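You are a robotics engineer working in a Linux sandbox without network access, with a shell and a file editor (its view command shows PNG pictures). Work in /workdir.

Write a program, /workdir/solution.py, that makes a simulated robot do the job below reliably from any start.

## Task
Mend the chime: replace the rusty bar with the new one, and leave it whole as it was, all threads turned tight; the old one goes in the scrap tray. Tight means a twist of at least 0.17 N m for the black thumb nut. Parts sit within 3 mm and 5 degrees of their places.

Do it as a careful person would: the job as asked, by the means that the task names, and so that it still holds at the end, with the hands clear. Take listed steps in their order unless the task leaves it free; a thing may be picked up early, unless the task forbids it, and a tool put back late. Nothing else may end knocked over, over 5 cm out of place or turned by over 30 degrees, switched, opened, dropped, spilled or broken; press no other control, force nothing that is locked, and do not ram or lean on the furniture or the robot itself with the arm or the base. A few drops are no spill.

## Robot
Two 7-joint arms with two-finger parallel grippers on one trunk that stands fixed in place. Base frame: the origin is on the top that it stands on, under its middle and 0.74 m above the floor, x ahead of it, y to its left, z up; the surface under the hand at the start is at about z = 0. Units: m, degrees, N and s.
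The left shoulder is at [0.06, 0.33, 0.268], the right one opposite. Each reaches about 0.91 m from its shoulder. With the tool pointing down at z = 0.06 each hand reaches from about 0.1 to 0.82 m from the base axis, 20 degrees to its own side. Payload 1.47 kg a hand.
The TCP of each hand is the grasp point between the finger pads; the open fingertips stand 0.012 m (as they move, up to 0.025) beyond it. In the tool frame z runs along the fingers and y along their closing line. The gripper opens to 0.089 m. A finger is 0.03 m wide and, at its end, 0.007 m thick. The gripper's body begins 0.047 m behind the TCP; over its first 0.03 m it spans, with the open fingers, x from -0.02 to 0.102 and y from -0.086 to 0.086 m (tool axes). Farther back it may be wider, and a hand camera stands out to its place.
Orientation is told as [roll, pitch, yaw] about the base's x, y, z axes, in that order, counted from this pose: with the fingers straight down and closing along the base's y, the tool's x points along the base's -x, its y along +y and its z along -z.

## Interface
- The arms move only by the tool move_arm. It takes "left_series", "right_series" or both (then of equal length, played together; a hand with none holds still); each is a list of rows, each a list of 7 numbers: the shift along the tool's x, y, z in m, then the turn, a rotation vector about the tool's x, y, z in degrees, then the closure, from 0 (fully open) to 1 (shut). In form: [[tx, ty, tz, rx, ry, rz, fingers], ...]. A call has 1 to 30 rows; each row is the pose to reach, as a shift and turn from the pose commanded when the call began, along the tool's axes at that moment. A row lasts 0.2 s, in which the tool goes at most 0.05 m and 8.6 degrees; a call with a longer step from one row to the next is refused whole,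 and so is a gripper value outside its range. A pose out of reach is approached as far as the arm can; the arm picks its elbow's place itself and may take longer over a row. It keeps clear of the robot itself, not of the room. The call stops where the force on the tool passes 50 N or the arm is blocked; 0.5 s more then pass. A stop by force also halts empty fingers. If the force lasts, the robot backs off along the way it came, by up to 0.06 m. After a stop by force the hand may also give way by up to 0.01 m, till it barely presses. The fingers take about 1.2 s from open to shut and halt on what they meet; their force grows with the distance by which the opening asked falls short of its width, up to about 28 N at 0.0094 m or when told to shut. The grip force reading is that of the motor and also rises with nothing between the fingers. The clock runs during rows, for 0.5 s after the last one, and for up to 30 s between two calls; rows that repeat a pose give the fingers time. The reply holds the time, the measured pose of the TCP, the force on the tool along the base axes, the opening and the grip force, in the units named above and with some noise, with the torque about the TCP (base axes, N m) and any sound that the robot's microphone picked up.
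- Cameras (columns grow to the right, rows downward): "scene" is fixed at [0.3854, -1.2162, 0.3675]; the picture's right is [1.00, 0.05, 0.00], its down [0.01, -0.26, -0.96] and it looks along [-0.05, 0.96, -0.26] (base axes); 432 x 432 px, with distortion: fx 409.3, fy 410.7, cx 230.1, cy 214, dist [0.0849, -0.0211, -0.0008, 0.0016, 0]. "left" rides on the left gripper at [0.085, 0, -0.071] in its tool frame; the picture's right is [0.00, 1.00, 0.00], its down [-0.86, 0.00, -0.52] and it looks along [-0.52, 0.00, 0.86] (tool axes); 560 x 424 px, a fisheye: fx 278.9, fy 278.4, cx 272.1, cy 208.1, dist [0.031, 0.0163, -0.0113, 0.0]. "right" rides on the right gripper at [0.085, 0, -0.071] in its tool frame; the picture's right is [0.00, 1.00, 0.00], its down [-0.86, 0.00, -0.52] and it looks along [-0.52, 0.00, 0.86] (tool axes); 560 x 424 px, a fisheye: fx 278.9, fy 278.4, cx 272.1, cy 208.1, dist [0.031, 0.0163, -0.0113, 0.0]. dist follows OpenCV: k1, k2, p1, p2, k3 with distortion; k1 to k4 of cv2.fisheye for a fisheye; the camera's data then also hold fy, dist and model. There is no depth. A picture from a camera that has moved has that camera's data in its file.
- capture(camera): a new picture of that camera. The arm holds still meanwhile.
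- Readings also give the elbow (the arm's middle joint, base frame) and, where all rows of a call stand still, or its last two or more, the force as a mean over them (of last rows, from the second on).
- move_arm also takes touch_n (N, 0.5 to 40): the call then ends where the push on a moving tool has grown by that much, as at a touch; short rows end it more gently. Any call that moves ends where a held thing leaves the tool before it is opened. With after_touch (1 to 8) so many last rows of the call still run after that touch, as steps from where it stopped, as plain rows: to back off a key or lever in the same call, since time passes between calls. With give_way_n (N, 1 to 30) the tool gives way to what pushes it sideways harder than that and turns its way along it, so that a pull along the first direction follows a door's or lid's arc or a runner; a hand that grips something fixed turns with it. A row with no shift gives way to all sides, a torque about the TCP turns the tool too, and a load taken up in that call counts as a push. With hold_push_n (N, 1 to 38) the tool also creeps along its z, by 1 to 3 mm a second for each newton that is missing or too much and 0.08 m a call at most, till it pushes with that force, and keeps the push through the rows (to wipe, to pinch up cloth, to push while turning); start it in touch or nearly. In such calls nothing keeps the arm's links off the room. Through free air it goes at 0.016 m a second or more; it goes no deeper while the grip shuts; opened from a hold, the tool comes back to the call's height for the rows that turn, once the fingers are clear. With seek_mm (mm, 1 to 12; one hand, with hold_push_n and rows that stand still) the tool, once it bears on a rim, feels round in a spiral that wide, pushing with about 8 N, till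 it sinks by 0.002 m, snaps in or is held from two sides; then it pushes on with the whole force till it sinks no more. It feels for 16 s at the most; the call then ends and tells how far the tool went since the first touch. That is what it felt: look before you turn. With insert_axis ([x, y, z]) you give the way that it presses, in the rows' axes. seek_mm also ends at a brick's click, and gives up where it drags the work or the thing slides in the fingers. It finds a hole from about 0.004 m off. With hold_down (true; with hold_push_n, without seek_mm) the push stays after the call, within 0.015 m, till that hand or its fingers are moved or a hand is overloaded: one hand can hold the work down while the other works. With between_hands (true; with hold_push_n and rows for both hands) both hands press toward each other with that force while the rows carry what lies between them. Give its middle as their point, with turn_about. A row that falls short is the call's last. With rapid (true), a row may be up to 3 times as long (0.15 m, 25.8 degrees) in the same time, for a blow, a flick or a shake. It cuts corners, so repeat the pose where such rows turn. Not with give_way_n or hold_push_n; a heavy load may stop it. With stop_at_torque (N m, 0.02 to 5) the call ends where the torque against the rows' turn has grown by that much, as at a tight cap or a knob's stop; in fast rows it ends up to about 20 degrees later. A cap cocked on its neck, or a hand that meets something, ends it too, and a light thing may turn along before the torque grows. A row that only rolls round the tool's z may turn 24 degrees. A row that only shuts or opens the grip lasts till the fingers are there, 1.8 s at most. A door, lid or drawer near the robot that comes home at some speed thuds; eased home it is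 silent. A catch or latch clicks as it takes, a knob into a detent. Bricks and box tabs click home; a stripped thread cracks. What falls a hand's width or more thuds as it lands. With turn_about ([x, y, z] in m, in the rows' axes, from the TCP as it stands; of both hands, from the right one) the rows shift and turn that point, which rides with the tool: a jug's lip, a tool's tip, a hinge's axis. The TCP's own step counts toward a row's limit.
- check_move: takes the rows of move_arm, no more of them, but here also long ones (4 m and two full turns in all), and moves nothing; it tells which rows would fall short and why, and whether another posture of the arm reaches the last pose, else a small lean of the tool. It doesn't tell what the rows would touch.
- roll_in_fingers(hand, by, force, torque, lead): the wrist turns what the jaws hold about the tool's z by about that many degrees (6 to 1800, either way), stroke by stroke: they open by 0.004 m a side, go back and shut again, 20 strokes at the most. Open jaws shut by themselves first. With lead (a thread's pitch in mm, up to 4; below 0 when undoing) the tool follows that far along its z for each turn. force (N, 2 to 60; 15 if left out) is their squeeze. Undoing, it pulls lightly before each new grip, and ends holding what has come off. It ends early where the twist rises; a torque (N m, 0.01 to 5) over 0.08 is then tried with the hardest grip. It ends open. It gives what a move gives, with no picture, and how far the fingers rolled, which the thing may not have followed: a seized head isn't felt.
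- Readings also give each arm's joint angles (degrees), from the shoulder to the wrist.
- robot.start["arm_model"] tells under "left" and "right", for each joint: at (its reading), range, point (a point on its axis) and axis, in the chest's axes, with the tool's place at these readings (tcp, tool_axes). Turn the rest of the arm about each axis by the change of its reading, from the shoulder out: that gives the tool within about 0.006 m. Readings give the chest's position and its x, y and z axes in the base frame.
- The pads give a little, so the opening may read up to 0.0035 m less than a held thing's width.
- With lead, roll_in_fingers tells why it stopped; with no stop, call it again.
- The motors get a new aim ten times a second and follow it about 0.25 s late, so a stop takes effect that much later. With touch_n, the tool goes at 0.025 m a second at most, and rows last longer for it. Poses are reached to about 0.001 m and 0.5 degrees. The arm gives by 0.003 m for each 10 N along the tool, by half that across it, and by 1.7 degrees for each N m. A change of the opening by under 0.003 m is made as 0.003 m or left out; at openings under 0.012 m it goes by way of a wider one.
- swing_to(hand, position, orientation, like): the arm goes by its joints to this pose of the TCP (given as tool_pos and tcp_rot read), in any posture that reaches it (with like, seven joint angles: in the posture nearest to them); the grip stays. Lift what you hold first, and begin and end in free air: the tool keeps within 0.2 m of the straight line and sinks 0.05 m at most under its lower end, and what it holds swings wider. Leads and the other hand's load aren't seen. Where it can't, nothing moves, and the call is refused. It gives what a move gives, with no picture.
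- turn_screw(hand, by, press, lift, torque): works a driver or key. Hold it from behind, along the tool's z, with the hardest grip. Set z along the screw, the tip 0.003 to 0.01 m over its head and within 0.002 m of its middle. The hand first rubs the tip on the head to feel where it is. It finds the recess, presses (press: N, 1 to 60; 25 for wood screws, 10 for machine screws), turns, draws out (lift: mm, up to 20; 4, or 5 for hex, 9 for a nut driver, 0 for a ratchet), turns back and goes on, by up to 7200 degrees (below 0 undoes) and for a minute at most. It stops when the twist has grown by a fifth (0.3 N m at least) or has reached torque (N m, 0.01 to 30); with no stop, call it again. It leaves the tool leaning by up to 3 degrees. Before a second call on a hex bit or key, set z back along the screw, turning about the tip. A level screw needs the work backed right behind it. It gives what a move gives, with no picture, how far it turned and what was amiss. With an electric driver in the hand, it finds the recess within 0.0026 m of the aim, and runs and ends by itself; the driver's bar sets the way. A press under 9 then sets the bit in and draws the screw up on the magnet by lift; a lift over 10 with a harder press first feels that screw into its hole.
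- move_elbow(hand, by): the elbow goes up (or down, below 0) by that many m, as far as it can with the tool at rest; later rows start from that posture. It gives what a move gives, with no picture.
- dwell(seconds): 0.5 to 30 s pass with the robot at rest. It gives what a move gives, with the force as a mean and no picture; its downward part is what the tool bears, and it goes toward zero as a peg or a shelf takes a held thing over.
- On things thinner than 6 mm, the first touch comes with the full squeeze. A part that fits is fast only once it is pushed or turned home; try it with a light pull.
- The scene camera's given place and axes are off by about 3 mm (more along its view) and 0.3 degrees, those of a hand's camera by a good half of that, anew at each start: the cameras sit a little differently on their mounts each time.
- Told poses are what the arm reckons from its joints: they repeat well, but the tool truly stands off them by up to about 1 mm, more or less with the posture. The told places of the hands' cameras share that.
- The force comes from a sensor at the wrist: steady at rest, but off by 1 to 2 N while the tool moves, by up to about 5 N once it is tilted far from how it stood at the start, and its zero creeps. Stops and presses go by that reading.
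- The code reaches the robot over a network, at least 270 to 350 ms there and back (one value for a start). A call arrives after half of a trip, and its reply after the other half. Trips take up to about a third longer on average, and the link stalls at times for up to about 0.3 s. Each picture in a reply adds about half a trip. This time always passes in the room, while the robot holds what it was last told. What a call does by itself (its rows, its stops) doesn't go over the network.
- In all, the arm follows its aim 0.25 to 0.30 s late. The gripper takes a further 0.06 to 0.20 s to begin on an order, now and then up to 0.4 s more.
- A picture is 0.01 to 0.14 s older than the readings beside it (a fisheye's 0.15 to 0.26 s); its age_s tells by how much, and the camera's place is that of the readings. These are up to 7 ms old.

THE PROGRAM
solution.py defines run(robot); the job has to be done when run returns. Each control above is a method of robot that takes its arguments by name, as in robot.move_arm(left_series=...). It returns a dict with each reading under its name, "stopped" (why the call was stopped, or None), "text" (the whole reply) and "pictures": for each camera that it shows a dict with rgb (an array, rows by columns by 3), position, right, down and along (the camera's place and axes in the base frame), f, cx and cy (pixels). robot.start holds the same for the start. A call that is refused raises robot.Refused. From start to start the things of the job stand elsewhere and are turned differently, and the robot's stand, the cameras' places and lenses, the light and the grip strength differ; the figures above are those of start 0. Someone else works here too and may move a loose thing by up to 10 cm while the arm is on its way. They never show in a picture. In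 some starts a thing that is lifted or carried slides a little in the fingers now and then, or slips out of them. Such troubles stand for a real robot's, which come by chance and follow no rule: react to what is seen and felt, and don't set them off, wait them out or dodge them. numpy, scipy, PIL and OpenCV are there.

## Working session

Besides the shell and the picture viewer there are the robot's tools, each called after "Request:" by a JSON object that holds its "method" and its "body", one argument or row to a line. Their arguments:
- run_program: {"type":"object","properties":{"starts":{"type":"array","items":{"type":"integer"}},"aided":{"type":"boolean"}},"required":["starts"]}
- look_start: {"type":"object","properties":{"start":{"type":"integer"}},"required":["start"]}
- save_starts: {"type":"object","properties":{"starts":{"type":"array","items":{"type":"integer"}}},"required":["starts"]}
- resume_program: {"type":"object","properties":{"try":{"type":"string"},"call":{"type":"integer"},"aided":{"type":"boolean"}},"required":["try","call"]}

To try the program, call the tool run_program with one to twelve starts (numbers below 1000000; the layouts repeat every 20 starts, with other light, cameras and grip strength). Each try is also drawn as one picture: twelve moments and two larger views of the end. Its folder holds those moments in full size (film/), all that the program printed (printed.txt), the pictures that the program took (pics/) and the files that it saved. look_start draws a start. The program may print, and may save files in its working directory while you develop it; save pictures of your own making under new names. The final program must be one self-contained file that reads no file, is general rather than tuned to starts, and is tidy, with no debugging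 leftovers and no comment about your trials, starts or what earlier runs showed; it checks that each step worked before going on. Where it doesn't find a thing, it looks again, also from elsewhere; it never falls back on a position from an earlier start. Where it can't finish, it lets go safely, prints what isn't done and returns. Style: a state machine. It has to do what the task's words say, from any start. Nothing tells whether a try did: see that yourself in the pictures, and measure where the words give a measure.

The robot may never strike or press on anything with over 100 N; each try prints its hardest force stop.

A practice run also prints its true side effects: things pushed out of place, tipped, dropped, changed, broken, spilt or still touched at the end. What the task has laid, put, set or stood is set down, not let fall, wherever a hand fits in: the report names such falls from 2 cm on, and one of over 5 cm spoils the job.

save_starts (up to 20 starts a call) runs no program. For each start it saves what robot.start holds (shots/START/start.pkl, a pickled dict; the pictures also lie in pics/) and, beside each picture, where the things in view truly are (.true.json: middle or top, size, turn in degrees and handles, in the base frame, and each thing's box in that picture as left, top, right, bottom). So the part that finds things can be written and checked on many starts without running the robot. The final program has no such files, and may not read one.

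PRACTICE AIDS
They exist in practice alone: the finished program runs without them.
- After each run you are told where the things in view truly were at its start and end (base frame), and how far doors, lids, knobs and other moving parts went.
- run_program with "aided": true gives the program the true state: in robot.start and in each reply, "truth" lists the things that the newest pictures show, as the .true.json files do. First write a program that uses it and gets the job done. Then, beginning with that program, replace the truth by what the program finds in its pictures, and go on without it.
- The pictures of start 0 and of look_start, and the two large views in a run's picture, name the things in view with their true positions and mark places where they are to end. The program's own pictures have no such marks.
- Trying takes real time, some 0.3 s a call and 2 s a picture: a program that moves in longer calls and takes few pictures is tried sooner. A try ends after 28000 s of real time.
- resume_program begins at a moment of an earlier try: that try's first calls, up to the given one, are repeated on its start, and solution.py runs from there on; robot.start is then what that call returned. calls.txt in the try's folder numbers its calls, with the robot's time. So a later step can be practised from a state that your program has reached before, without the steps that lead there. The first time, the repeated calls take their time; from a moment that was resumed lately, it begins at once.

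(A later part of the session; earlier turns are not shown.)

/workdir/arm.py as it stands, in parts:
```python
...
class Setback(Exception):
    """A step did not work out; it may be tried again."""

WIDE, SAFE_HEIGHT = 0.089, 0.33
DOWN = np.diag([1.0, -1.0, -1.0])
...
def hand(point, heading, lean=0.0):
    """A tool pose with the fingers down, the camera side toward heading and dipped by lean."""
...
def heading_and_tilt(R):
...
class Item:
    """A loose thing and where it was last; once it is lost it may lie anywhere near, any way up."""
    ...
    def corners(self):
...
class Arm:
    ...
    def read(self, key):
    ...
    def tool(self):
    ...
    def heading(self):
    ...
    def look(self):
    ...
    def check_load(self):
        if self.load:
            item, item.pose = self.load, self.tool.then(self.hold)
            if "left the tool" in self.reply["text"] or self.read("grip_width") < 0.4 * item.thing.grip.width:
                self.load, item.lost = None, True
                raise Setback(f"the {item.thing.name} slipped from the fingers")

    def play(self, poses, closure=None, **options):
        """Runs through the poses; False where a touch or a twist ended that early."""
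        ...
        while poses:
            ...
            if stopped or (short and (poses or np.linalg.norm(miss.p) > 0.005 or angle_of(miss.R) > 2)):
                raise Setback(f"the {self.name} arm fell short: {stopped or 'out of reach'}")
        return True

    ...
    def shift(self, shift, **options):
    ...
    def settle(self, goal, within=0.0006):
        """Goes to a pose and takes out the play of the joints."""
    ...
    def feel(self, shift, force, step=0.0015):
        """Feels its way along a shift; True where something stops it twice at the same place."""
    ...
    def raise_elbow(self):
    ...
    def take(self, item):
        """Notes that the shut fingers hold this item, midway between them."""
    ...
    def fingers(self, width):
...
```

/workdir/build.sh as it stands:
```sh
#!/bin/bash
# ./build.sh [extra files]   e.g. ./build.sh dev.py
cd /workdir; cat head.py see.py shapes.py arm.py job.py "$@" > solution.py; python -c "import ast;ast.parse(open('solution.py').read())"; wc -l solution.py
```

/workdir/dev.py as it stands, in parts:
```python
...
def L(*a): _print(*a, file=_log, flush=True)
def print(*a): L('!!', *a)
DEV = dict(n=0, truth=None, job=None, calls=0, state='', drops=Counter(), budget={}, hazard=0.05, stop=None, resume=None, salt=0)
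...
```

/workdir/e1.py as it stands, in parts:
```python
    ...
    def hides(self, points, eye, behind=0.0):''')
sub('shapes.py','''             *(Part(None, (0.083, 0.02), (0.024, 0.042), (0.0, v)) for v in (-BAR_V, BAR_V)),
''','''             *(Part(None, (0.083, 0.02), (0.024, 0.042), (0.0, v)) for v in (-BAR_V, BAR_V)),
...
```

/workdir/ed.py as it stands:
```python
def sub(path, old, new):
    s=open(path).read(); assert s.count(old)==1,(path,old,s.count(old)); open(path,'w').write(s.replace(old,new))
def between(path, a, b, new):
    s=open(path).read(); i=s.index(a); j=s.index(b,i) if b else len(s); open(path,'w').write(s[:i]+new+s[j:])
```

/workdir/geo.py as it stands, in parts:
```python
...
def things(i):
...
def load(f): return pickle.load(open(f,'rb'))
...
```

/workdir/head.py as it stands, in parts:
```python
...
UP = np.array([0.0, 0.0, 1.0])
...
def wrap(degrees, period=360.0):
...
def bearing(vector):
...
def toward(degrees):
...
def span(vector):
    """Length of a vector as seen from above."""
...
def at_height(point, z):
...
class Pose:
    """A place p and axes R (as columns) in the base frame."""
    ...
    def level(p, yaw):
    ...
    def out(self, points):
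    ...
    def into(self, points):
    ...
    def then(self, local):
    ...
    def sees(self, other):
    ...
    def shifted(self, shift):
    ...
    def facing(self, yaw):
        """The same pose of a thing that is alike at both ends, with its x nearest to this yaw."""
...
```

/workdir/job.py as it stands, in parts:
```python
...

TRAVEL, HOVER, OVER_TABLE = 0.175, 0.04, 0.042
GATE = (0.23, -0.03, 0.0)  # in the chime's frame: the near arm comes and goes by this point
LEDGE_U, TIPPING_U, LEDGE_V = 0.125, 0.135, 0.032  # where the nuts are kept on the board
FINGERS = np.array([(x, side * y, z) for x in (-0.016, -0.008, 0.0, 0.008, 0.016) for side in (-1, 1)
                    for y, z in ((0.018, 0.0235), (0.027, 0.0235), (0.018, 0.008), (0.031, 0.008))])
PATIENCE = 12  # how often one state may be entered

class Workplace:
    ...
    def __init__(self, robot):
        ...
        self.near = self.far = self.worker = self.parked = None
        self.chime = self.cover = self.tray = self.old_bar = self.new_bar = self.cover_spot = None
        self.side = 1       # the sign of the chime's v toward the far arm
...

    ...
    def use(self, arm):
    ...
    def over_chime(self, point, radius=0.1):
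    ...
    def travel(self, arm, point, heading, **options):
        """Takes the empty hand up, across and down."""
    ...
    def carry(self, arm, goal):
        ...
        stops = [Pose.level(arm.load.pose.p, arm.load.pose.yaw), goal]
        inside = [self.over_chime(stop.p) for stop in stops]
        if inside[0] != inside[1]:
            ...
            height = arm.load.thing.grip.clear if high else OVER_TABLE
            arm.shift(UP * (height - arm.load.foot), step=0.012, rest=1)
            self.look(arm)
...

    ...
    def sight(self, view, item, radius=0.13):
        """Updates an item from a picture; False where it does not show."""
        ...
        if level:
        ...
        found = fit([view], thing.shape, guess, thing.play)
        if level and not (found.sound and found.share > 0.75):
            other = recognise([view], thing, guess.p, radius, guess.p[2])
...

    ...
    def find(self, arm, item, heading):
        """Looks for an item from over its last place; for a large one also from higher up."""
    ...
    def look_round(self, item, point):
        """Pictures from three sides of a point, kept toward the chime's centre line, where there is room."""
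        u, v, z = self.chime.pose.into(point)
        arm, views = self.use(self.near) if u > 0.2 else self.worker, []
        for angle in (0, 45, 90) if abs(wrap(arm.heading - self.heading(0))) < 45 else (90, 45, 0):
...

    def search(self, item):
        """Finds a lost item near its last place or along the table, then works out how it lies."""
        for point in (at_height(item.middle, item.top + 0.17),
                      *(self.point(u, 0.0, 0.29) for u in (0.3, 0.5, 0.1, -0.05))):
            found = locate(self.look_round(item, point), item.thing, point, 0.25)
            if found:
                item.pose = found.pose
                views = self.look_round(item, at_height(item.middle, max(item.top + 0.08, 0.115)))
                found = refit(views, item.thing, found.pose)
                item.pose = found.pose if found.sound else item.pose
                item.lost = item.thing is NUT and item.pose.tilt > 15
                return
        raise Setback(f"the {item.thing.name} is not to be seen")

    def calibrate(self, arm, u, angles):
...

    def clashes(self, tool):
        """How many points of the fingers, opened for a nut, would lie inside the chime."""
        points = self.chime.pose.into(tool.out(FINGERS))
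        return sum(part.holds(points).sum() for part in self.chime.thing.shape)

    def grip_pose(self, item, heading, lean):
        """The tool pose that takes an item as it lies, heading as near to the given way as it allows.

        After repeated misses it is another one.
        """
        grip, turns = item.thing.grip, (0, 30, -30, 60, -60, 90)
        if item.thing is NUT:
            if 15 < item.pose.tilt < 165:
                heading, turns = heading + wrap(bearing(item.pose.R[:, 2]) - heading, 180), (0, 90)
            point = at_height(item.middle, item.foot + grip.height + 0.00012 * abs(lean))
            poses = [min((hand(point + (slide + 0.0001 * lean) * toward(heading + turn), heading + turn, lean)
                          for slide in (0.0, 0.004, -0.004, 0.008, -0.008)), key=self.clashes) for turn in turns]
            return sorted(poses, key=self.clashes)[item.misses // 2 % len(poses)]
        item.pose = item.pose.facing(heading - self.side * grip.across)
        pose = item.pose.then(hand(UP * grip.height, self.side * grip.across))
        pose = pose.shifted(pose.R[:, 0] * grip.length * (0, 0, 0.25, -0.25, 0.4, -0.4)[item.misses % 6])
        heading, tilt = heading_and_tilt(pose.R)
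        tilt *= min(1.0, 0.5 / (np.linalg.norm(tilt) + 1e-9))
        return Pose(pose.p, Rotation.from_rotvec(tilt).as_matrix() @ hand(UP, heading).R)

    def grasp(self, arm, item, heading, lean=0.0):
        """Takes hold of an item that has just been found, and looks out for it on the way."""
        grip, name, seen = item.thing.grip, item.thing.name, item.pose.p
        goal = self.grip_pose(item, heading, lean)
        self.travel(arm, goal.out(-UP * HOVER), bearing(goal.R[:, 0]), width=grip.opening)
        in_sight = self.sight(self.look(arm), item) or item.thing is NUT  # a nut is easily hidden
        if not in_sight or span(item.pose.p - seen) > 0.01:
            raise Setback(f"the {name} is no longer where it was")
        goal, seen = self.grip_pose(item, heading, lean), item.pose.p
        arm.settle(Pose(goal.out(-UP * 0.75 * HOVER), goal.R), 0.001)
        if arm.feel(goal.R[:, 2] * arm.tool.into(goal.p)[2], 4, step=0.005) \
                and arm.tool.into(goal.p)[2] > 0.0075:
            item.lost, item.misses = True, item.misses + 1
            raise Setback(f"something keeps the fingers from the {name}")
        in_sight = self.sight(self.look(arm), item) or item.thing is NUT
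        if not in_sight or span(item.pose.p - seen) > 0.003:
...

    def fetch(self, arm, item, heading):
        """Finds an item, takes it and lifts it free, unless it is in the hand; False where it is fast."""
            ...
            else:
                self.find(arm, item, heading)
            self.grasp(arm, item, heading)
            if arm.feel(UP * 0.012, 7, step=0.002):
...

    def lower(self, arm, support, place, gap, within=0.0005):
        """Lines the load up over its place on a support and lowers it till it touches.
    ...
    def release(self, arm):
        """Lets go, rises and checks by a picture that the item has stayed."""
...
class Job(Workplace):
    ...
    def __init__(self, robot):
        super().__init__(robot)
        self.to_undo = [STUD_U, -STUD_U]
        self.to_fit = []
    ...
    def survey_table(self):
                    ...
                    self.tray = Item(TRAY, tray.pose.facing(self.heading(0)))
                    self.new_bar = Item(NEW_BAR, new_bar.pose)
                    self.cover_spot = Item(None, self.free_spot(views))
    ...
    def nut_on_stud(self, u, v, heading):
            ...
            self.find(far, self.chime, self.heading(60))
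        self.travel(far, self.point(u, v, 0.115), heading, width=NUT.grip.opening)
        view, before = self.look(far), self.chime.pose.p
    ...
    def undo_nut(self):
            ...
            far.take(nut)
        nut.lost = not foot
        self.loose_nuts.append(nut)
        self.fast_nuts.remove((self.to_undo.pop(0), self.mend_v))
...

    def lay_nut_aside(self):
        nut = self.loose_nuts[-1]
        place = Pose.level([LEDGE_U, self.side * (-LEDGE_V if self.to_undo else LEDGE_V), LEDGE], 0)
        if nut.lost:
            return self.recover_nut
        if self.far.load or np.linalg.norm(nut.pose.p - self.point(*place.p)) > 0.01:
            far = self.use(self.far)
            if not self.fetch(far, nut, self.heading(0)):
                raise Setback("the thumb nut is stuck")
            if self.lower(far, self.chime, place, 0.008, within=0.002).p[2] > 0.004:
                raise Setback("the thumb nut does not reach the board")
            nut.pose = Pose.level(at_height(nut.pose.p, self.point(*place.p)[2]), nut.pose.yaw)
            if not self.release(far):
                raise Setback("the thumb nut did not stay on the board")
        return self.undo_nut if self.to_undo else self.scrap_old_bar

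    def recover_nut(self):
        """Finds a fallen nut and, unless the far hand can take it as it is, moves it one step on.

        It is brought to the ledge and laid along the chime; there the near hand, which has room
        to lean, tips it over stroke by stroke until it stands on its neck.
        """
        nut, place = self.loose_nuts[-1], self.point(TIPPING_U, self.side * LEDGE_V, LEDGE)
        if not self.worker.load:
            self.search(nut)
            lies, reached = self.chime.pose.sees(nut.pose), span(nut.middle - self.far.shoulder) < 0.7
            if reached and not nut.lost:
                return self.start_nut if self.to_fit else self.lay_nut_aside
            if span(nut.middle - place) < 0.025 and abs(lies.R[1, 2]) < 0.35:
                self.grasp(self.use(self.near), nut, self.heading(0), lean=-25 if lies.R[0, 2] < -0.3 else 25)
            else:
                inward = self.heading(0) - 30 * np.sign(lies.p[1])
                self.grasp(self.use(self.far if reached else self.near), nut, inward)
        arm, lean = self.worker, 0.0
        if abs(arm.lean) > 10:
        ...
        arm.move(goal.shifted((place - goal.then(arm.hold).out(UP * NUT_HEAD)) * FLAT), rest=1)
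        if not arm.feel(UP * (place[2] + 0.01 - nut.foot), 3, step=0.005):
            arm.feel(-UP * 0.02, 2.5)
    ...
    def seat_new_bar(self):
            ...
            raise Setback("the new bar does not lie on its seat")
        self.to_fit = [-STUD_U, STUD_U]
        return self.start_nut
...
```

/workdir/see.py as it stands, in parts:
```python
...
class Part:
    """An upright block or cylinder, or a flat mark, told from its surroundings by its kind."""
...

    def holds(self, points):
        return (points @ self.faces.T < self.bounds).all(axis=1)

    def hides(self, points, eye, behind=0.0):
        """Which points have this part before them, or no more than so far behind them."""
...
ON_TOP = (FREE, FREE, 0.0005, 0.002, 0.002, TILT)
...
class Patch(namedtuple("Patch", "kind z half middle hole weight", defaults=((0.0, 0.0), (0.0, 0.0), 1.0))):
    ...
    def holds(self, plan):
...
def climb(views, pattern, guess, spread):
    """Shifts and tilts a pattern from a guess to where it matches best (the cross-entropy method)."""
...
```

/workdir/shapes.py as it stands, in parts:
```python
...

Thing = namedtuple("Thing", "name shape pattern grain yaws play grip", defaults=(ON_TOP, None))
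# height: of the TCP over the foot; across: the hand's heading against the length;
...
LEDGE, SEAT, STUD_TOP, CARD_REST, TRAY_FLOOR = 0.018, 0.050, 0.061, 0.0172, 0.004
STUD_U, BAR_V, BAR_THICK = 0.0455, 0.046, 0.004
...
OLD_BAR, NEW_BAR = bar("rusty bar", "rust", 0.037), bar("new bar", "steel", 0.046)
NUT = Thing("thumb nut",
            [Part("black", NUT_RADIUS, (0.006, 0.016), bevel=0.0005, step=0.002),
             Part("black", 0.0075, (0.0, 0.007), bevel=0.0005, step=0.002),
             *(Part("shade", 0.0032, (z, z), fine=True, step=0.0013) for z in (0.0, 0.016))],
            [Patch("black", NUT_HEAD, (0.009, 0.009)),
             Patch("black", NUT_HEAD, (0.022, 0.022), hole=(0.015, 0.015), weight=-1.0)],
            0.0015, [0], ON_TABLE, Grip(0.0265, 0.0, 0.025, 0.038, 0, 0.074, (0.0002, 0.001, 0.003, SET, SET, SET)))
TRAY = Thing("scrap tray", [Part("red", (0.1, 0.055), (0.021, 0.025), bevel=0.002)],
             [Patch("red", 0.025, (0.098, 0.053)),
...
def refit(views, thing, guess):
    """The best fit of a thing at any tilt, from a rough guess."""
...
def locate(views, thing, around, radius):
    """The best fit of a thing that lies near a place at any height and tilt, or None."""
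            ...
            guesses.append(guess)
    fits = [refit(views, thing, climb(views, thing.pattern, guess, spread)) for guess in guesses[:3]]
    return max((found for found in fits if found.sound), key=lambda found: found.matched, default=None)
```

```bash
cd /workdir && mkdir -p vers/v3pre && cp head.py see.py shapes.py arm.py job.py vers/v3pre/ && cat > e3.py <<'E'
from ed import *
# --- parts and shapes
sub('see.py','''    def holds(self, points):
        return (points @ self.faces.T < self.bounds).all(axis=1)

    def hides''','''    def depth(self, points):
        """How far under the part's top each point lies; 0 for those beside or over it."""
        inside = self.bounds - points @ self.faces.T
        return inside[:, -2] * (inside[:, :-1] > 0).all(axis=1)

    def hides''')
sub('shapes.py','''Thing = namedtuple("Thing", "name shape pattern grain yaws play grip", defaults=(ON_TOP, None))''',
 '''Thing = namedtuple("Thing", "name shape pattern grain yaws play grip", defaults=(None, None, None, ON_TOP, None))''')
sub('shapes.py','''TRAY = Thing(''','''CARD = Thing("card rest", [Part(None, (0.06, 0.03), (-CARD_REST, 0.0))])  # its origin is that of the new bar
TRAY = Thing(''')
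sub('shapes.py','''    fits = [refit(views, thing, climb(views, thing.pattern, guess, spread)) for guess in guesses[:3]]
    return max((found for found in fits if found.sound), key=lambda found: found.matched, default=None)''',
'''    fits = [refit(views, thing, climb(views, thing.pattern, guess, spread)) for guess in guesses[:3]]
    fits = [found for found in fits if found.sound and Item(thing, found.pose).foot > -0.006]
    return max(fits, key=lambda found: found.matched, default=None)''')
# --- arm
sub('arm.py','''self.read("grip_width") < 0.4 * item.thing.grip.width:''','''self.read("grip_width") < EMPTY:''')
sub('arm.py','''WIDE, SAFE_HEIGHT = 0.089, 0.33''','''WIDE, EMPTY, SAFE_HEIGHT = 0.089, 0.003, 0.33''')
sub('arm.py','''                raise Setback(f"the {self.name} arm fell short: {stopped or 'out of reach'}")''',
'''                self.raise_elbow()
                raise Setback(f"the {self.name} arm fell short: {stopped or 'out of reach'}")''')
# --- job
sub('job.py','''TRAVEL, HOVER, OVER_TABLE = 0.175, 0.04, 0.042''','''TRAVEL, HOVER, OVER_TABLE = 0.175, 0.115, 0.042''')
sub('job.py','''self.old_bar = self.new_bar = self.cover_spot = None''','''self.old_bar = self.new_bar = self.card = None
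        self.cover_spot = None''')
between('job.py','''        inside = [self.over_chime(stop.p) for stop in stops]''','''            arm.shift(UP * (height - arm.load.foot)''',
'''        inner, outer = sorted(stops, key=lambda stop: span(stop.p - self.chime.pose.p))
        if self.over_chime(inner.p) and not self.over_chime(outer.p):
            end = math.copysign(LEDGE_U, self.chime.pose.into(outer.p)[0])
            gate = Pose.level(self.point(*GATE), inner.yaw) if arm is self.near \\
                else Pose.level(self.point(end, self.mend_v, 0.0), outer.yaw)
            if span(gate.p - outer.p) > 0.01:
                stops.insert(1, gate)
        works = 0.1 + corners(arm.load.thing.shape)[:, 0].max()
        for first, last in zip(stops, stops[1:]):
            u = self.chime.pose.into([first.p, last.p])[:, 0]
            height = arm.load.thing.grip.clear if u.min() < works and u.max() > -works else OVER_TABLE
''')
sub('job.py','''        if level and not (found.sound and found.share > 0.75):''','''        if level and thing is not NUT and not (found.sound and found.share > 0.75):''')
sub('job.py','''        arm, views = self.use(self.near) if u > 0.2 else self.worker, []''',
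'''        arm, views = self.use(self.near if u > 0.2 else self.far if u < -0.05 else self.worker), []''')
between('job.py','''        for point in (at_height(item.middle, item.top + 0.17),''','''        raise Setback(f"the {item.thing.name} is not to be seen")''',
'''        for point in (at_height(item.middle, item.top + 0.17),
                      *(self.point(u, 0.0, 0.29) for u in (0.3, 0.5, 0.1, -0.1))):
            found = locate(self.look_round(item, point), item.thing, point, 0.25)
            if found:
                item.pose = found.pose
                views = self.look_round(item, at_height(item.middle, max(item.top + 0.08, HOVER)))
                found = refit(views, item.thing, found.pose)
                item.pose = found.pose if found.sound else item.pose
                item.lost = item.foot < -0.006
                if not item.lost:
                    return
''')
between('job.py','''    def clashes(self, tool):''','''    def fetch(''',
'''    def clashes(self, tool):
        """How much the fingers, opened for a nut, would come down on other things."""
        return sum(part.depth(item.pose.into(tool.out(FINGERS))).sum() for part, item in
                   ((part, item) for item in (self.chime, self.card, self.new_bar, self.tray, self.cover)
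                    for part in item.thing.shape))

    def nut_grip(self, nut, heading, lean):
        """The tool pose that takes a nut with most room for the fingers; after a miss, the next best."""
        turns = (0, 30, -30, 60, -60, 90)
        if 15 < nut.pose.tilt < 165:
            heading += wrap(bearing(nut.pose.R[:, 2]) - heading, 180)
        point = at_height(nut.middle, nut.foot + NUT.grip.height + 0.00012 * abs(lean))
        poses = [min((hand(point + (slide + 0.0001 * lean) * toward(heading + turn), heading + turn, lean)
                      for slide in (0.0, 0.004, -0.004, 0.008, -0.008)), key=self.clashes) for turn in turns]
        return sorted(poses, key=self.clashes)[nut.misses % len(poses)]

    def grip_pose(self, item, heading, lean):
        """The tool pose that takes an item as it lies; after repeated misses, elsewhere along it."""
        if item.thing is NUT:
            return self.nut_grip(item, heading, lean)
        grip = item.thing.grip
        item.pose = item.pose.facing(heading - self.side * grip.across)
        pose = item.pose.then(hand(UP * grip.height, self.side * grip.across))
        pose = pose.shifted(pose.R[:, 0] * grip.length * (0, 0, 0.25, -0.25, 0.4, -0.4)[item.misses % 6])
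        return pose if item.pose.tilt < 30 else hand(pose.p, heading_and_tilt(pose.R)[0])

    def grasp(self, arm, item, heading, lean=0.0):
        """Takes hold of an item that has just been found, and looks out for it on the way."""
        grip, name, is_nut = item.thing.grip, item.thing.name, item.thing is NUT

        def check(leeway):
            before = item.pose.p
            in_sight = self.sight(self.look(arm), item) or is_nut  # a nut is easily hidden
            if not in_sight or span(item.pose.p - before) > leeway:
                raise Setback(f"the {name} is no longer where it was")

        goal = self.grip_pose(item, heading, lean)
        way = max(0.04, HOVER - goal.p[2])
        self.travel(arm, goal.out(-UP * way), bearing(goal.R[:, 0]), width=grip.opening)
        check(0.01)
        goal = self.grip_pose(item, heading, lean)
        arm.settle(Pose(goal.out(UP * (0.01 - way)), goal.R), 0.001)
        slack = item.top - item.foot - 0.005 if is_nut else 0.0075
        if arm.feel(goal.R[:, 2] * arm.tool.into(goal.p)[2], 4, step=0.005) and arm.tool.into(goal.p)[2] > slack:
            item.lost, item.misses = True, item.misses + 1
            raise Setback(f"something keeps the fingers from the {name}")
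        check(0.003)
        arm.fingers(0.0)
        if not (EMPTY if is_nut else 0.55 * grip.width) < arm.read("grip_width") < 1.2 * grip.width:
            arm.fingers(grip.opening)
            item.lost, item.misses = True, item.misses + 1
            raise Setback(f"the fingers missed the {name}")
        if is_nut and item.pose.tilt < 15:
            item.pose = Pose.level(item.pose.p, arm.heading)
        item.misses = 0
        arm.take(item)
        self.look(arm)

''')
sub('job.py','''                self.find(arm, item, heading)
            self.grasp(arm, item, heading)''','''                self.find(self.use(arm), item, heading)
            self.grasp(self.use(arm), item, heading)''')
sub('job.py','''self.to_undo = [STUD_U, -STUD_U]''','''self.to_undo = [-STUD_U, STUD_U]''')
sub('job.py','''self.to_fit = [-STUD_U, STUD_U]''','''self.to_fit = [STUD_U, -STUD_U]''')
sub('job.py','''self.new_bar = Item(NEW_BAR, new_bar.pose)''','''self.new_bar, self.card = Item(NEW_BAR, new_bar.pose), Item(CARD, new_bar.pose)''')
sub('job.py','''self.travel(far, self.point(u, v, 0.115), heading''','''self.travel(far, self.point(u, v, HOVER), heading''')
between('job.py','''    def lay_nut_aside(self):''','''        arm, lean = self.worker, 0.0''',
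'''    def lay_nut_aside(self):
        """Stands the nut in the far hand on the board: the first at its inner end, the second at its outer."""
        far, nut = self.far, self.loose_nuts[-1]
        if nut.lost:
            return self.recover_nut
        u, v = (-LEDGE_U, self.mend_v) if len(self.loose_nuts) == 1 else (LEDGE_U, self.side * LEDGE_V)
        if self.lower(far, self.chime, Pose.level([u, v, LEDGE], 0), 0.008, within=0.002).p[2] > 0.004:
            raise Setback("the thumb nut does not reach the board")
        nut.pose = Pose.level(at_height(nut.pose.p, LEDGE), nut.pose.yaw)
        if not self.release(far):
            raise Setback("the thumb nut did not stay on the board")
        return self.undo_nut if self.to_undo else self.start_nut if self.to_fit else self.scrap_old_bar

    def recover_nut(self):
        """Finds a fallen nut and, unless the far hand can take it as it stands, moves it one step on.

        It is brought to the ledge and laid along the chime; there the near hand, which has room
        to lean, tips it over stroke by stroke until it stands on its neck.
        """
        nut, place = self.loose_nuts[-1], self.point(TIPPING_U, self.side * LEDGE_V, LEDGE)
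        if not self.worker.load:
            self.search(nut)
            lies, reached = self.chime.pose.sees(nut.pose), span(nut.middle - self.far.shoulder) < 0.7
            if lies.tilt > 15 and span(nut.middle - place) < 0.025 and abs(lies.R[1, 2]) < 0.35:
                self.grasp(self.use(self.near), nut, self.heading(0), lean=-25 if lies.R[0, 2] < -0.3 else 25)
            else:
                inward = self.heading(0) - 30 * np.sign(lies.p[1])
                self.grasp(self.use(self.far if reached else self.near), nut, inward)
                if reached and lies.tilt < 15:
                    return self.lay_nut_aside
''')
sub('job.py','''        if not arm.feel(UP * (place[2] + 0.01 - nut.foot), 3, step=0.005):''',
'''        lowest = min(nut.foot, arm.aim.out(FINGERS)[:, 2].min())
        if not arm.feel(UP * (place[2] + 0.01 - lowest), 3, step=0.005):''')
sub('job.py','''PATIENCE = 12 ''','''PATIENCE = 20 ''')
E
python e3.py && grep -n "holds" *.py | grep -v "^t\|^solution\|^e" ; sed -n '/def lay_nut_aside/,/def in_tray/p' job.py
```

```text
job.py:354:        """The near hand holds the board down while the far hand pulls the cover off its catch."""
see.py:275:    def holds(self, plan):
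see.py:282:        return np.insert(plan[self.holds(plan)][:120], 2, self.z, axis=1)
see.py:297:            inside = patch.holds(stencil @ Pose.level(UP, yaw).R[:2, :2]).astype(np.float32)
    def lay_nut_aside(self):
        """Stands the nut in the far hand on the board: the first at its inner end, the second at its outer."""
        far, nut = self.far, self.loose_nuts[-1]
        if nut.lost:
            return self.recover_nut
        u, v = (-LEDGE_U, self.mend_v) if len(self.loose_nuts) == 1 else (LEDGE_U, self.side * LEDGE_V)
        if self.lower(far, self.chime, Pose.level([u, v, LEDGE], 0), 0.008, within=0.002).p[2] > 0.004:
            raise Setback("the thumb nut does not reach the board")
        nut.pose = Pose.level(at_height(nut.pose.p, LEDGE), nut.pose.yaw)
        if not self.release(far):
            raise Setback("the thumb nut did not stay on the board")
        return self.undo_nut if self.to_undo else self.start_nut if self.to_fit else self.scrap_old_bar

    def recover_nut(self):
        """Finds a fallen nut and, unless the far hand can take it as it stands, moves it one step on.

        It is brought to the ledge and laid along the chime; there the near hand, which has room
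        to lean, tips it over stroke by stroke until it stands on its neck.
        """
        nut, place = self.loose_nuts[-1], self.point(TIPPING_U, self.side * LEDGE_V, LEDGE)
        if not self.worker.load:
            self.search(nut)
            lies, reached = self.chime.pose.sees(nut.pose), span(nut.middle - self.far.shoulder) < 0.7
            if lies.tilt > 15 and span(nut.middle - place) < 0.025 and abs(lies.R[1, 2]) < 0.35:
                self.grasp(self.use(self.near), nut, self.heading(0), lean=-25 if lies.R[0, 2] < -0.3 else 25)
            else:
                inward = self.heading(0) - 30 * np.sign(lies.p[1])
                self.grasp(self.use(self.far if reached else self.near), nut, inward)
                if reached and lies.tilt < 15:
                    return self.lay_nut_aside
        arm, lean = self.worker, 0.0
        if abs(arm.lean) > 10:
            lean = np.clip(arm.lean - math.copysign(nut.pose.tilt, arm.lean), -50, 25)
        arm.shift(UP * (NUT.grip.clear - nut.foot), step=0.012)
        arm.go(at_height(place, arm.aim.p[2]), self.heading(0), step=0.02)
        goal = hand(arm.aim.p, arm.heading, lean)
        arm.move(goal.shifted((place - goal.then(arm.hold).out(UP * NUT_HEAD)) * FLAT), rest=1)
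        lowest = min(nut.foot, arm.aim.out(FINGERS)[:, 2].min())
        if not arm.feel(UP * (place[2] + 0.01 - lowest), 3, step=0.005):
            arm.feel(-UP * 0.02, 2.5)
        arm.fingers(NUT.grip.opening)
        arm.shift(UP * 0.07, step=0.015)
        return self.recover_nut

    def in_tray(self, item):
```

```bash
cd /workdir && cat > e4.py <<'E'
from ed import *
sub('job.py','''        pose = item.pose.then(hand(UP * grip.height, self.side * grip.across))
        pose = pose.shifted(pose.R[:, 0] * grip.length * (0, 0, 0.25, -0.25, 0.4, -0.4)[item.misses % 6])
        return pose if item.pose.tilt < 30 else hand(pose.p, heading_and_tilt(pose.R)[0])
''','''        lies = item.pose if item.pose.tilt < 30 else Pose.level(item.pose.p, item.pose.yaw)
        pose = lies.then(hand(UP * grip.height, self.side * grip.across))
        return pose.shifted(pose.R[:, 0] * grip.length * (0, 0, 0.25, -0.25, 0.4, -0.4)[item.misses % 6])
''')
sub('job.py','''        far, nut = self.far, self.loose_nuts[-1]
        if nut.lost:
''','''        far, nut = self.far, self.loose_nuts[-1]
        if not far.load:
''')
sub('job.py','''            if lies.tilt > 15 and span(nut.middle - place)''','''            if lies.tilt < 15 and self.to_fit and span(lies.p - [self.to_fit[0], self.mend_v, 0.0]) < 0.003:
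                return self.start_nut
            if lies.tilt > 15 and span(nut.middle - place)''')
sub('job.py','''        return sum(part.depth(item.pose.into(tool.out(FINGERS))).sum() for part, item in
                   ((part, item) for item in (self.chime, self.card, self.new_bar, self.tray, self.cover)
                    for part in item.thing.shape))''','''        points, others = tool.out(FINGERS), (self.chime, self.card, self.new_bar, self.tray, self.cover)
        return sum(part.depth(item.pose.into(points)).sum() for item in others for part in item.thing.shape)''')
sub('job.py','''        nut.lost = not foot
        self.loose_nuts.append(nut)''','''        self.loose_nuts.append(nut)''')
E
python e4.py; cat > c1.py <<'E'
def SETUP(job):
    kinds = ['lay_nut_aside', 'start_nut', 'scrap_old_bar', 'seat_new_bar', 'close_cover', 'lay_cover_aside']
    DEV['budget'] = {k: 1 for k in DEV['rng'].choice(kinds, 2, replace=False)}; DEV['hazard'] = 0.09; L('budget', DEV['budget'])
E
./build.sh dev.py c1.py
python - <<'E'
import importlib.util,sys,os
os.chdir('/workdir/tmp')
sp=importlib.util.spec_from_file_location('s','/workdir/solution.py'); m=importlib.util.module_from_spec(sp); sp.loader.exec_module(m)
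import numpy as np
p=m.CARD.shape[0]; print(p.depth(np.array([[0,0,-.005],[0,0,.001],[.07,0,-.005],[0,0,-.03]])), p.faces)
E
```

```text
1452 solution.py
[ 0.0 -0.0  0.0  0.0] [[ 1.0  0.0  0.0]
 [ 0.0  1.0  0.0]
 [-1.0  0.0  0.0]
 [-0.0 -1.0  0.0]
 [ 0.0  0.0  1.0]
 [-0.0 -0.0 -1.0]]
```

Request:
{"method": "run_program", "body": {
  "starts": [14,16,19,9,13,5,11,17],
  "aided": true
}}

```text
start 14: the program ran to its end; ended at 1366 s after 627 calls; force stops 0; side effects: none; picture: runs/032_start14/film.png
truly, at the start (base frame, m): new bar middle [0.421, -0.334, 0.019], turned -26.0 degrees; chime cover middle [0.191, -0.163, 0.057], turned -45.0 degrees; scrap tray top [0.509, -0.516, 0.004], turned -45.0 degrees; leaflet middle [0.472, -0.076, 0.133], turned -37.0 degrees; scrap tray middle [0.509, -0.516, 0.013], turned -45.0 degrees; card rest middle [0.421, -0.334, 0.009], turned -26.0 degrees; door chime base middle [0.191, -0.163, 0.03], turned -45.0 degrees
truly, at the end (base frame, m): brass tone bar middle [0.222, -0.128, 0.052], turned -45.0 degrees; new bar middle [0.421, -0.334, 0.019], turned -26.0 degrees; black thumb nut middle [0.069, -0.106, 0.026], turned -4.0 degrees; black thumb nut middle [0.3, -0.226, 0.026], turned -104.0 degrees; black thumb nut middle [0.19, -0.096, 0.062], turned -45.0 degrees; black thumb nut middle [0.254, -0.159, 0.062], turned -45.0 degrees; chime cover middle [0.393, -0.671, 0.039], turned -45.0 degrees; rusty bar middle [0.157, -0.193, 0.052], turned -45.0 degrees; scrap tray top [0.509, -0.516, 0.004], turned -45.0 degrees; door chime base middle [0.189, -0.16, 0.03], turned -45.0 degrees; leaflet middle [0.472, -0.076, 0.133], turned -37.0 degrees; card rest middle [0.421, -0.334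, 0.009], turned -26.0 degrees

start 16: the program ran to its end; ended at 1438 s after 505 calls; force stops 0; side effects: none; picture: runs/032_start16/film.png
truly, at the start (base frame, m): new bar middle [0.428, -0.346, 0.019], turned -38.0 degrees; chime cover middle [0.262, -0.163, 0.057], turned -45.0 degrees; scrap tray top [0.58, -0.516, 0.004], turned -45.0 degrees; card rest middle [0.428, -0.346, 0.009], turned -38.0 degrees; scrap tray middle [0.58, -0.516, 0.013], turned -45.0 degrees; leaflet middle [0.573, -0.095, 0.133], turned -28.0 degrees; door chime base middle [0.262, -0.163, 0.03], turned -45.0 degrees
truly, at the end (base frame, m): brass tone bar middle [0.296, -0.128, 0.052], turned -46.0 degrees; new bar middle [0.231, -0.192, 0.052], turned -46.0 degrees; black thumb nut middle [0.261, -0.224, 0.062], turned -4.0 degrees; black thumb nut middle [0.265, -0.096, 0.062], turned -62.0 degrees; black thumb nut middle [0.327, -0.16, 0.062], turned -64.0 degrees; chime cover middle [0.263, -0.16, 0.057], turned -46.0 degrees; rusty bar middle [0.581, -0.517, 0.006], turned -45.0 degrees; scrap tray top [0.58, -0.516, 0.004], turned -45.0 degrees; card rest middle [0.427, -0.346, 0.009], turned -38.0 degrees; leaflet middle [0.573, -0.095, 0.133], turned -28.0 degrees; door chime base middle [0.263, -0.16, 0.03], turned -46.0 degrees; scrap tray middle [0.58, -0.516, 0.013], turned -45.0 degrees

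start 19: the program ran to its end; ended at 1989 s after 867 calls; force stops 0; side effects: none; picture: runs/032_start19/film.png
truly, at the start (base frame, m): new bar middle [0.478, 0.315, 0.019], turned 33.0 degrees; chime cover middle [0.233, 0.191, 0.057], turned 45.0 degrees; scrap tray top [0.587, 0.509, 0.004], turned 45.0 degrees; leaflet middle [0.285, 0.604, 0.133], turned 36.0 degrees; door chime base middle [0.233, 0.191, 0.03], turned 45.0 degrees; card rest middle [0.478, 0.315, 0.009], turned 33.0 degrees; scrap tray middle [0.587, 0.509, 0.013], turned 45.0 degrees
truly, at the end (base frame, m): chime cover middle [0.235, 0.187, 0.057], turned 44.0 degrees; rusty bar middle [0.587, 0.51, 0.006], turned 45.0 degrees; scrap tray top [0.587, 0.509, 0.004], turned 45.0 degrees; card rest middle [0.478, 0.315, 0.009], turned 34.0 degrees; leaflet middle [0.285, 0.604, 0.133], turned 36.0 degrees; door chime base middle [0.235, 0.187, 0.03], turned 45.0 degrees; scrap tray middle [0.587, 0.509, 0.013], turned 45.0 degrees

start 9: the program ran to its end; ended at 733 s after 316 calls; force stops 0; side effects: none; picture: runs/032_start9/film.png
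truly, at the start (base frame, m): new bar middle [0.216, -0.437, 0.019], turned -78.0 degrees; chime cover middle [0.226, -0.198, 0.057], turned -45.0 degrees; scrap tray top [0.544, -0.552, 0.004], turned -45.0 degrees; leaflet middle [0.631, -0.172, 0.133], turned -42.0 degrees; scrap tray middle [0.544, -0.552, 0.013], turned -45.0 degrees; card rest middle [0.216, -0.437, 0.009], turned -78.0 degrees; door chime base middle [0.226, -0.198, 0.03], turned -45.0 degrees
truly, at the end (base frame, m): brass tone bar middle [0.259, -0.165, 0.052], turned -45.0 degrees; new bar middle [0.216, -0.437, 0.019], turned -78.0 degrees; black thumb nut middle [-0.047, -0.039, 0.013], turned -155.0 degrees; black thumb nut middle [0.225, -0.262, 0.062], turned -45.0 degrees; black thumb nut middle [0.227, -0.133, 0.062], turned -45.0 degrees; black thumb nut middle [0.291, -0.197, 0.062], turned -45.0 degrees; chime cover middle [0.391, -0.675, 0.039], turned -45.0 degrees; rusty bar middle [0.194, -0.23, 0.052], turned -45.0 degrees; scrap tray top [0.544, -0.552, 0.004], turned -45.0 degrees; door chime base middle [0.226, -0.197, 0.03], turned -45.0 degrees; scrap tray middle [0.544, -0.552, 0.013], turned -45.0 degrees

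start 13: the program ran to its end; ended at 1369 s after 618 calls; force stops 0; side effects: none; picture: runs/032_start13/film.png
truly, at the start (base frame, m): new bar middle [0.442, -0.324, 0.019], turned -22.0 degrees; chime cover middle [0.226, -0.198, 0.057], turned -45.0 degrees; scrap tray top [0.544, -0.552, 0.004], turned -45.0 degrees; scrap tray middle [0.544, -0.552, 0.013], turned -45.0 degrees; leaflet middle [0.611, -0.143, 0.133], turned -64.0 degrees; card rest middle [0.442, -0.324, 0.009], turned -22.0 degrees; door chime base middle [0.226, -0.198, 0.03], turned -45.0 degrees
truly, at the end (base frame, m): brass tone bar middle [0.26, -0.165, 0.052], turned -45.0 degrees; new bar middle [0.442, -0.324, 0.019], turned -22.0 degrees; black thumb nut middle [0.106, -0.142, 0.026], turned -103.0 degrees; black thumb nut middle [0.339, -0.264, 0.026], turned -107.0 degrees; black thumb nut middle [0.228, -0.133, 0.062], turned -45.0 degrees; black thumb nut middle [0.292, -0.197, 0.062], turned -45.0 degrees; chime cover middle [0.392, -0.675, 0.039], turned -45.0 degrees; rusty bar middle [0.195, -0.23, 0.052], turned -45.0 degrees; scrap tray top [0.544, -0.552, 0.004], turned -45.0 degrees; door chime base middle [0.227, -0.197, 0.03], turned -45.0 degrees; card rest middle [0.442, -0.324, 0.009], turned -22.0 degrees; leaflet middle [0.611, -0.143, 0.133], turned -64.0 degrees

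start 5: the program ran to its end; ended at 1430 s after 625 calls; force stops 0; side effects: none; picture: runs/032_start5/film.png
truly, at the start (base frame, m): new bar middle [0.467, -0.325, 0.019], turned -84.0 degrees; chime cover middle [0.226, -0.198, 0.057], turned -45.0 degrees; scrap tray top [0.544, -0.552, 0.004], turned -45.0 degrees; leaflet middle [0.611, -0.051, 0.133], turned -50.0 degrees; scrap tray middle [0.544, -0.552, 0.013], turned -45.0 degrees; card rest middle [0.467, -0.325, 0.009], turned -84.0 degrees; door chime base middle [0.226, -0.198, 0.03], turned -45.0 degrees
truly, at the end (base frame, m): brass tone bar middle [0.26, -0.164, 0.052], turned -45.0 degrees; new bar middle [0.467, -0.325, 0.019], turned -84.0 degrees; black thumb nut middle [0.108, -0.142, 0.026], turned -165.0 degrees; black thumb nut middle [0.34, -0.263, 0.026], turned -113.0 degrees; black thumb nut middle [0.229, -0.132, 0.062], turned -45.0 degrees; black thumb nut middle [0.292, -0.196, 0.062], turned -45.0 degrees; chime cover middle [0.392, -0.674, 0.039], turned -45.0 degrees; rusty bar middle [0.195, -0.229, 0.052], turned -45.0 degrees; scrap tray top [0.544, -0.552, 0.004], turned -45.0 degrees; door chime base middle [0.228, -0.197, 0.03], turned -45.0 degrees; card rest middle [0.467, -0.325, 0.009], turned -84.0 degrees; leaflet middle [0.611, -0.051, 0.133], turned -50.0 degrees

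start 11: the program ran to its end; ended at 1745 s after 606 calls; force stops 1, the hardest at 74 N; side effects: none; picture: runs/032_start11/film.png
truly, at the start (base frame, m): new bar middle [0.365, -0.407, 0.019], turned -33.0 degrees; chime cover middle [0.226, -0.198, 0.057], turned -45.0 degrees; scrap tray top [0.544, -0.552, 0.004], turned -45.0 degrees; card rest middle [0.365, -0.407, 0.009], turned -33.0 degrees; scrap tray middle [0.544, -0.552, 0.013], turned -45.0 degrees; leaflet middle [0.627, -0.114, 0.133], turned -39.0 degrees; door chime base middle [0.226, -0.198, 0.03], turned -45.0 degrees
truly, at the end (base frame, m): brass tone bar middle [0.261, -0.16, 0.052], turned -45.0 degrees; new bar middle [0.196, -0.224, 0.052], turned -45.0 degrees; black thumb nut middle [0.227, -0.256, 0.062], turned 127.0 degrees; black thumb nut middle [0.23, -0.127, 0.062], turned -59.0 degrees; black thumb nut middle [0.293, -0.192, 0.062], turned -60.0 degrees; chime cover middle [0.228, -0.192, 0.057], turned -45.0 degrees; rusty bar middle [0.545, -0.551, 0.006], turned -45.0 degrees; scrap tray top [0.544, -0.552, 0.004], turned -45.0 degrees; card rest middle [0.365, -0.408, 0.009], turned -33.0 degrees; door chime base middle [0.228, -0.192, 0.03], turned -45.0 degrees; scrap tray middle [0.544, -0.552, 0.013], turned -45.0 degrees; leaflet middle [0.627, -0.114, 0.133], turned -39.0 degrees

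start 17: the program ran to its end; ended at 1410 s after 627 calls; force stops 0; side effects: none; picture: runs/032_start17/film.png
truly, at the start (base frame, m): new bar middle [0.379, -0.393, 0.019], turned -64.0 degrees; chime cover middle [0.226, -0.198, 0.057], turned -45.0 degrees; scrap tray top [0.544, -0.552, 0.004], turned -45.0 degrees; leaflet middle [0.627, -0.084, 0.133], turned -41.0 degrees; scrap tray middle [0.544, -0.552, 0.013], turned -45.0 degrees; card rest middle [0.379, -0.393, 0.009], turned -64.0 degrees; door chime base middle [0.226, -0.198, 0.03], turned -45.0 degrees
truly, at the end (base frame, m): brass tone bar middle [0.26, -0.163, 0.052], turned -45.0 degrees; new bar middle [0.379, -0.393, 0.019], turned -64.0 degrees; black thumb nut middle [0.108, -0.14, 0.026], turned 62.0 degrees; black thumb nut middle [0.337, -0.262, 0.026], turned -104.0 degrees; black thumb nut middle [0.229, -0.131, 0.062], turned -45.0 degrees; black thumb nut middle [0.292, -0.195, 0.062], turned -45.0 degrees; chime cover middle [0.393, -0.676, 0.039], turned -45.0 degrees; rusty bar middle [0.195, -0.228, 0.052], turned -45.0 degrees; scrap tray top [0.544, -0.552, 0.004], turned -45.0 degrees; door chime base middle [0.227, -0.196, 0.03], turned -45.0 degrees; card rest middle [0.379, -0.393, 0.009], turned -64.0 degrees
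```

```bash
cd /workdir; python rep.py 032 | cut -c1-190 | head -90
```

```text
--- 032_start11
  !! the thumb nut slipped  @lay_nut_aside 132
  !! the left arm fell short: out of reach @recover_nut 138
 #44 0.91 nut [115 -45 34] tilt 179 axis 151 err [0 -0 0] T 180
 #53 0.97 nut [134 31 34] tilt 178 axis 146 err [0 -1 0] T 180
 #62 0.91 nut [124 28 31] tilt 90 axis 5 err [0 -0 0] T 90
    * 260 r 862.9 [117.6  33.4  46.9] F [2.0, -0.5, 1.4] Mz -0.11 w 0.0241 J [21, -3, 23, 165, -74, 49, 156] {'touch_n': 2.5} stops so far: 1, the hardest at 74 N stopped i @recover_nut 226
 #71 0.96 nut [128 32 18] tilt 1 err [1 -0 0] T 0
  !! the right arm fell short: out of reach @scrap_old_bar 307
  !! The chime is mended. @clear_hands 602
  last == clear_hands call 602
--- 032_start13
  !! the cover slipped  @lay_cover_aside 60
 #26 0.94 cover [35 -1 36] yaw 175 tilt 10 axis -5 err [-0 0 -0] yaw 0 T 10
  !! the right arm fell short: out of reach @scrap_old_bar 174
  !! the right arm fell short: out of reach @scrap_old_bar 200
  !! Not done: scrapping the rusty bar, seating the new bar, tightening the thumb nuts, putting the cover on, clearing the hands. @scrap_old_bar 596
  last == scrap_old_bar call 596
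--- 032_start14
  !! the thumb nut slipped  @lay_nut_aside 106
 #34 0.97 nut [-45 -46 59] tilt 0 err [0 0 0] T 0
  !! the right arm fell short: out of reach @scrap_old_bar 178
  !! the right arm fell short: out of reach @scrap_old_bar 209
  !! Not done: scrapping the rusty bar, seating the new bar, tightening the thumb nuts, putting the cover on, clearing the hands. @scrap_old_bar 605
  last == scrap_old_bar call 605
--- 032_start16
  !! the thumb nut slipped  @lay_nut_aside 108
 #34 0.88 nut [-107 -43 18] tilt 8 axis 179 err [-0 -0 -0] T 7
  !! the rusty bar slipped  @scrap_old_bar 182
 #64 0.89 old [-0 -46 49] yaw 180 tilt 0 err [-1 -1 -0] yaw -0 T 0
  !! The chime is mended. @clear_hands 501
  last == clear_hands call 501
--- 032_start17
  !! the thumb nut slipped  @lay_nut_aside 109
 #34 0.96 nut [-174 -9 -0] tilt 0 err [-0 1 -0] T 0
  !! the right arm fell short: out of reach @scrap_old_bar 183
  !! the right arm fell short: out of reach @scrap_old_bar 209
  !! Not done: scrapping the rusty bar, seating the new bar, tightening the thumb nuts, putting the cover on, clearing the hands. @scrap_old_bar 605
  last == scrap_old_bar call 605
--- 032_start19
  !! the thumb nut slipped  @lay_nut_aside 105
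 #34 0.94 nut [-94 -175 5] tilt 47 axis 30 err [0 -0 0] T 47
 #43 0.97 nut [127 -31 23] tilt 47 axis 1 err [1 -0 -0] T 48
 #52 0.96 nut [133 -31 17] tilt 0 err [-0 -0 -0] T 0
  !! the rusty bar slipped  @scrap_old_bar 268
 #83 0.74 old [127 -47 25] yaw -11 tilt 18 axis -11 err [1 -0 -0] yaw -0 T 20
  !! the rusty bar is no longer where it was @scrap_old_bar 303
  !! the rusty bar is no longer where it was @scrap_old_bar 334
  !! the thumb nut is not where it was left @start_nut 522
 #148 locate nut None
 #154 0 nut [170 41 15] tilt 179 axis -68 err [0 0 0] T 180
 #163 0.97 nut [133 -33 33] tilt 179 axis 133 err [0 -0 0] T 180
 #172 0.91 nut [111 -31 17] tilt 5 axis -14 err [0 -0 -0] T 6
  !! The chime is mended. @clear_hands 863
  last == clear_hands call 863
--- 032_start5
  !! the cover slipped  @lay_cover_aside 61
 #26 0.96 cover [34 -2 36] yaw 179 tilt 10 axis -3 err [-0 1 0] yaw -0 T 10
  !! the right arm fell short: out of reach @scrap_old_bar 181
  !! the right arm fell short: out of reach @scrap_old_bar 207
  !! Not done: scrapping the rusty bar, seating the new bar, tightening the thumb nuts, putting the cover on, clearing the hands. @scrap_old_bar 603
  last == scrap_old_bar call 603
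--- 032_start9
  !! the thumb nut slipped  @lay_nut_aside 109
 #31 locate nut None
 #34 locate nut None
  !! the thumb nut is not to be seen @recover_nut 115
  !! the thumb nut is not to be seen @recover_nut 159
  !! the left arm fell short: out of reach @recover_nut 203
  !! the left arm fell short: out of reach @recover_nut 221
  !! Not done: undoing the thumb nuts, scrapping the rusty bar, seating the new bar, tightening the thumb nuts, putting the cover on, clearing the hands. @recover_nut 313
  last == recover_nut call 313
```

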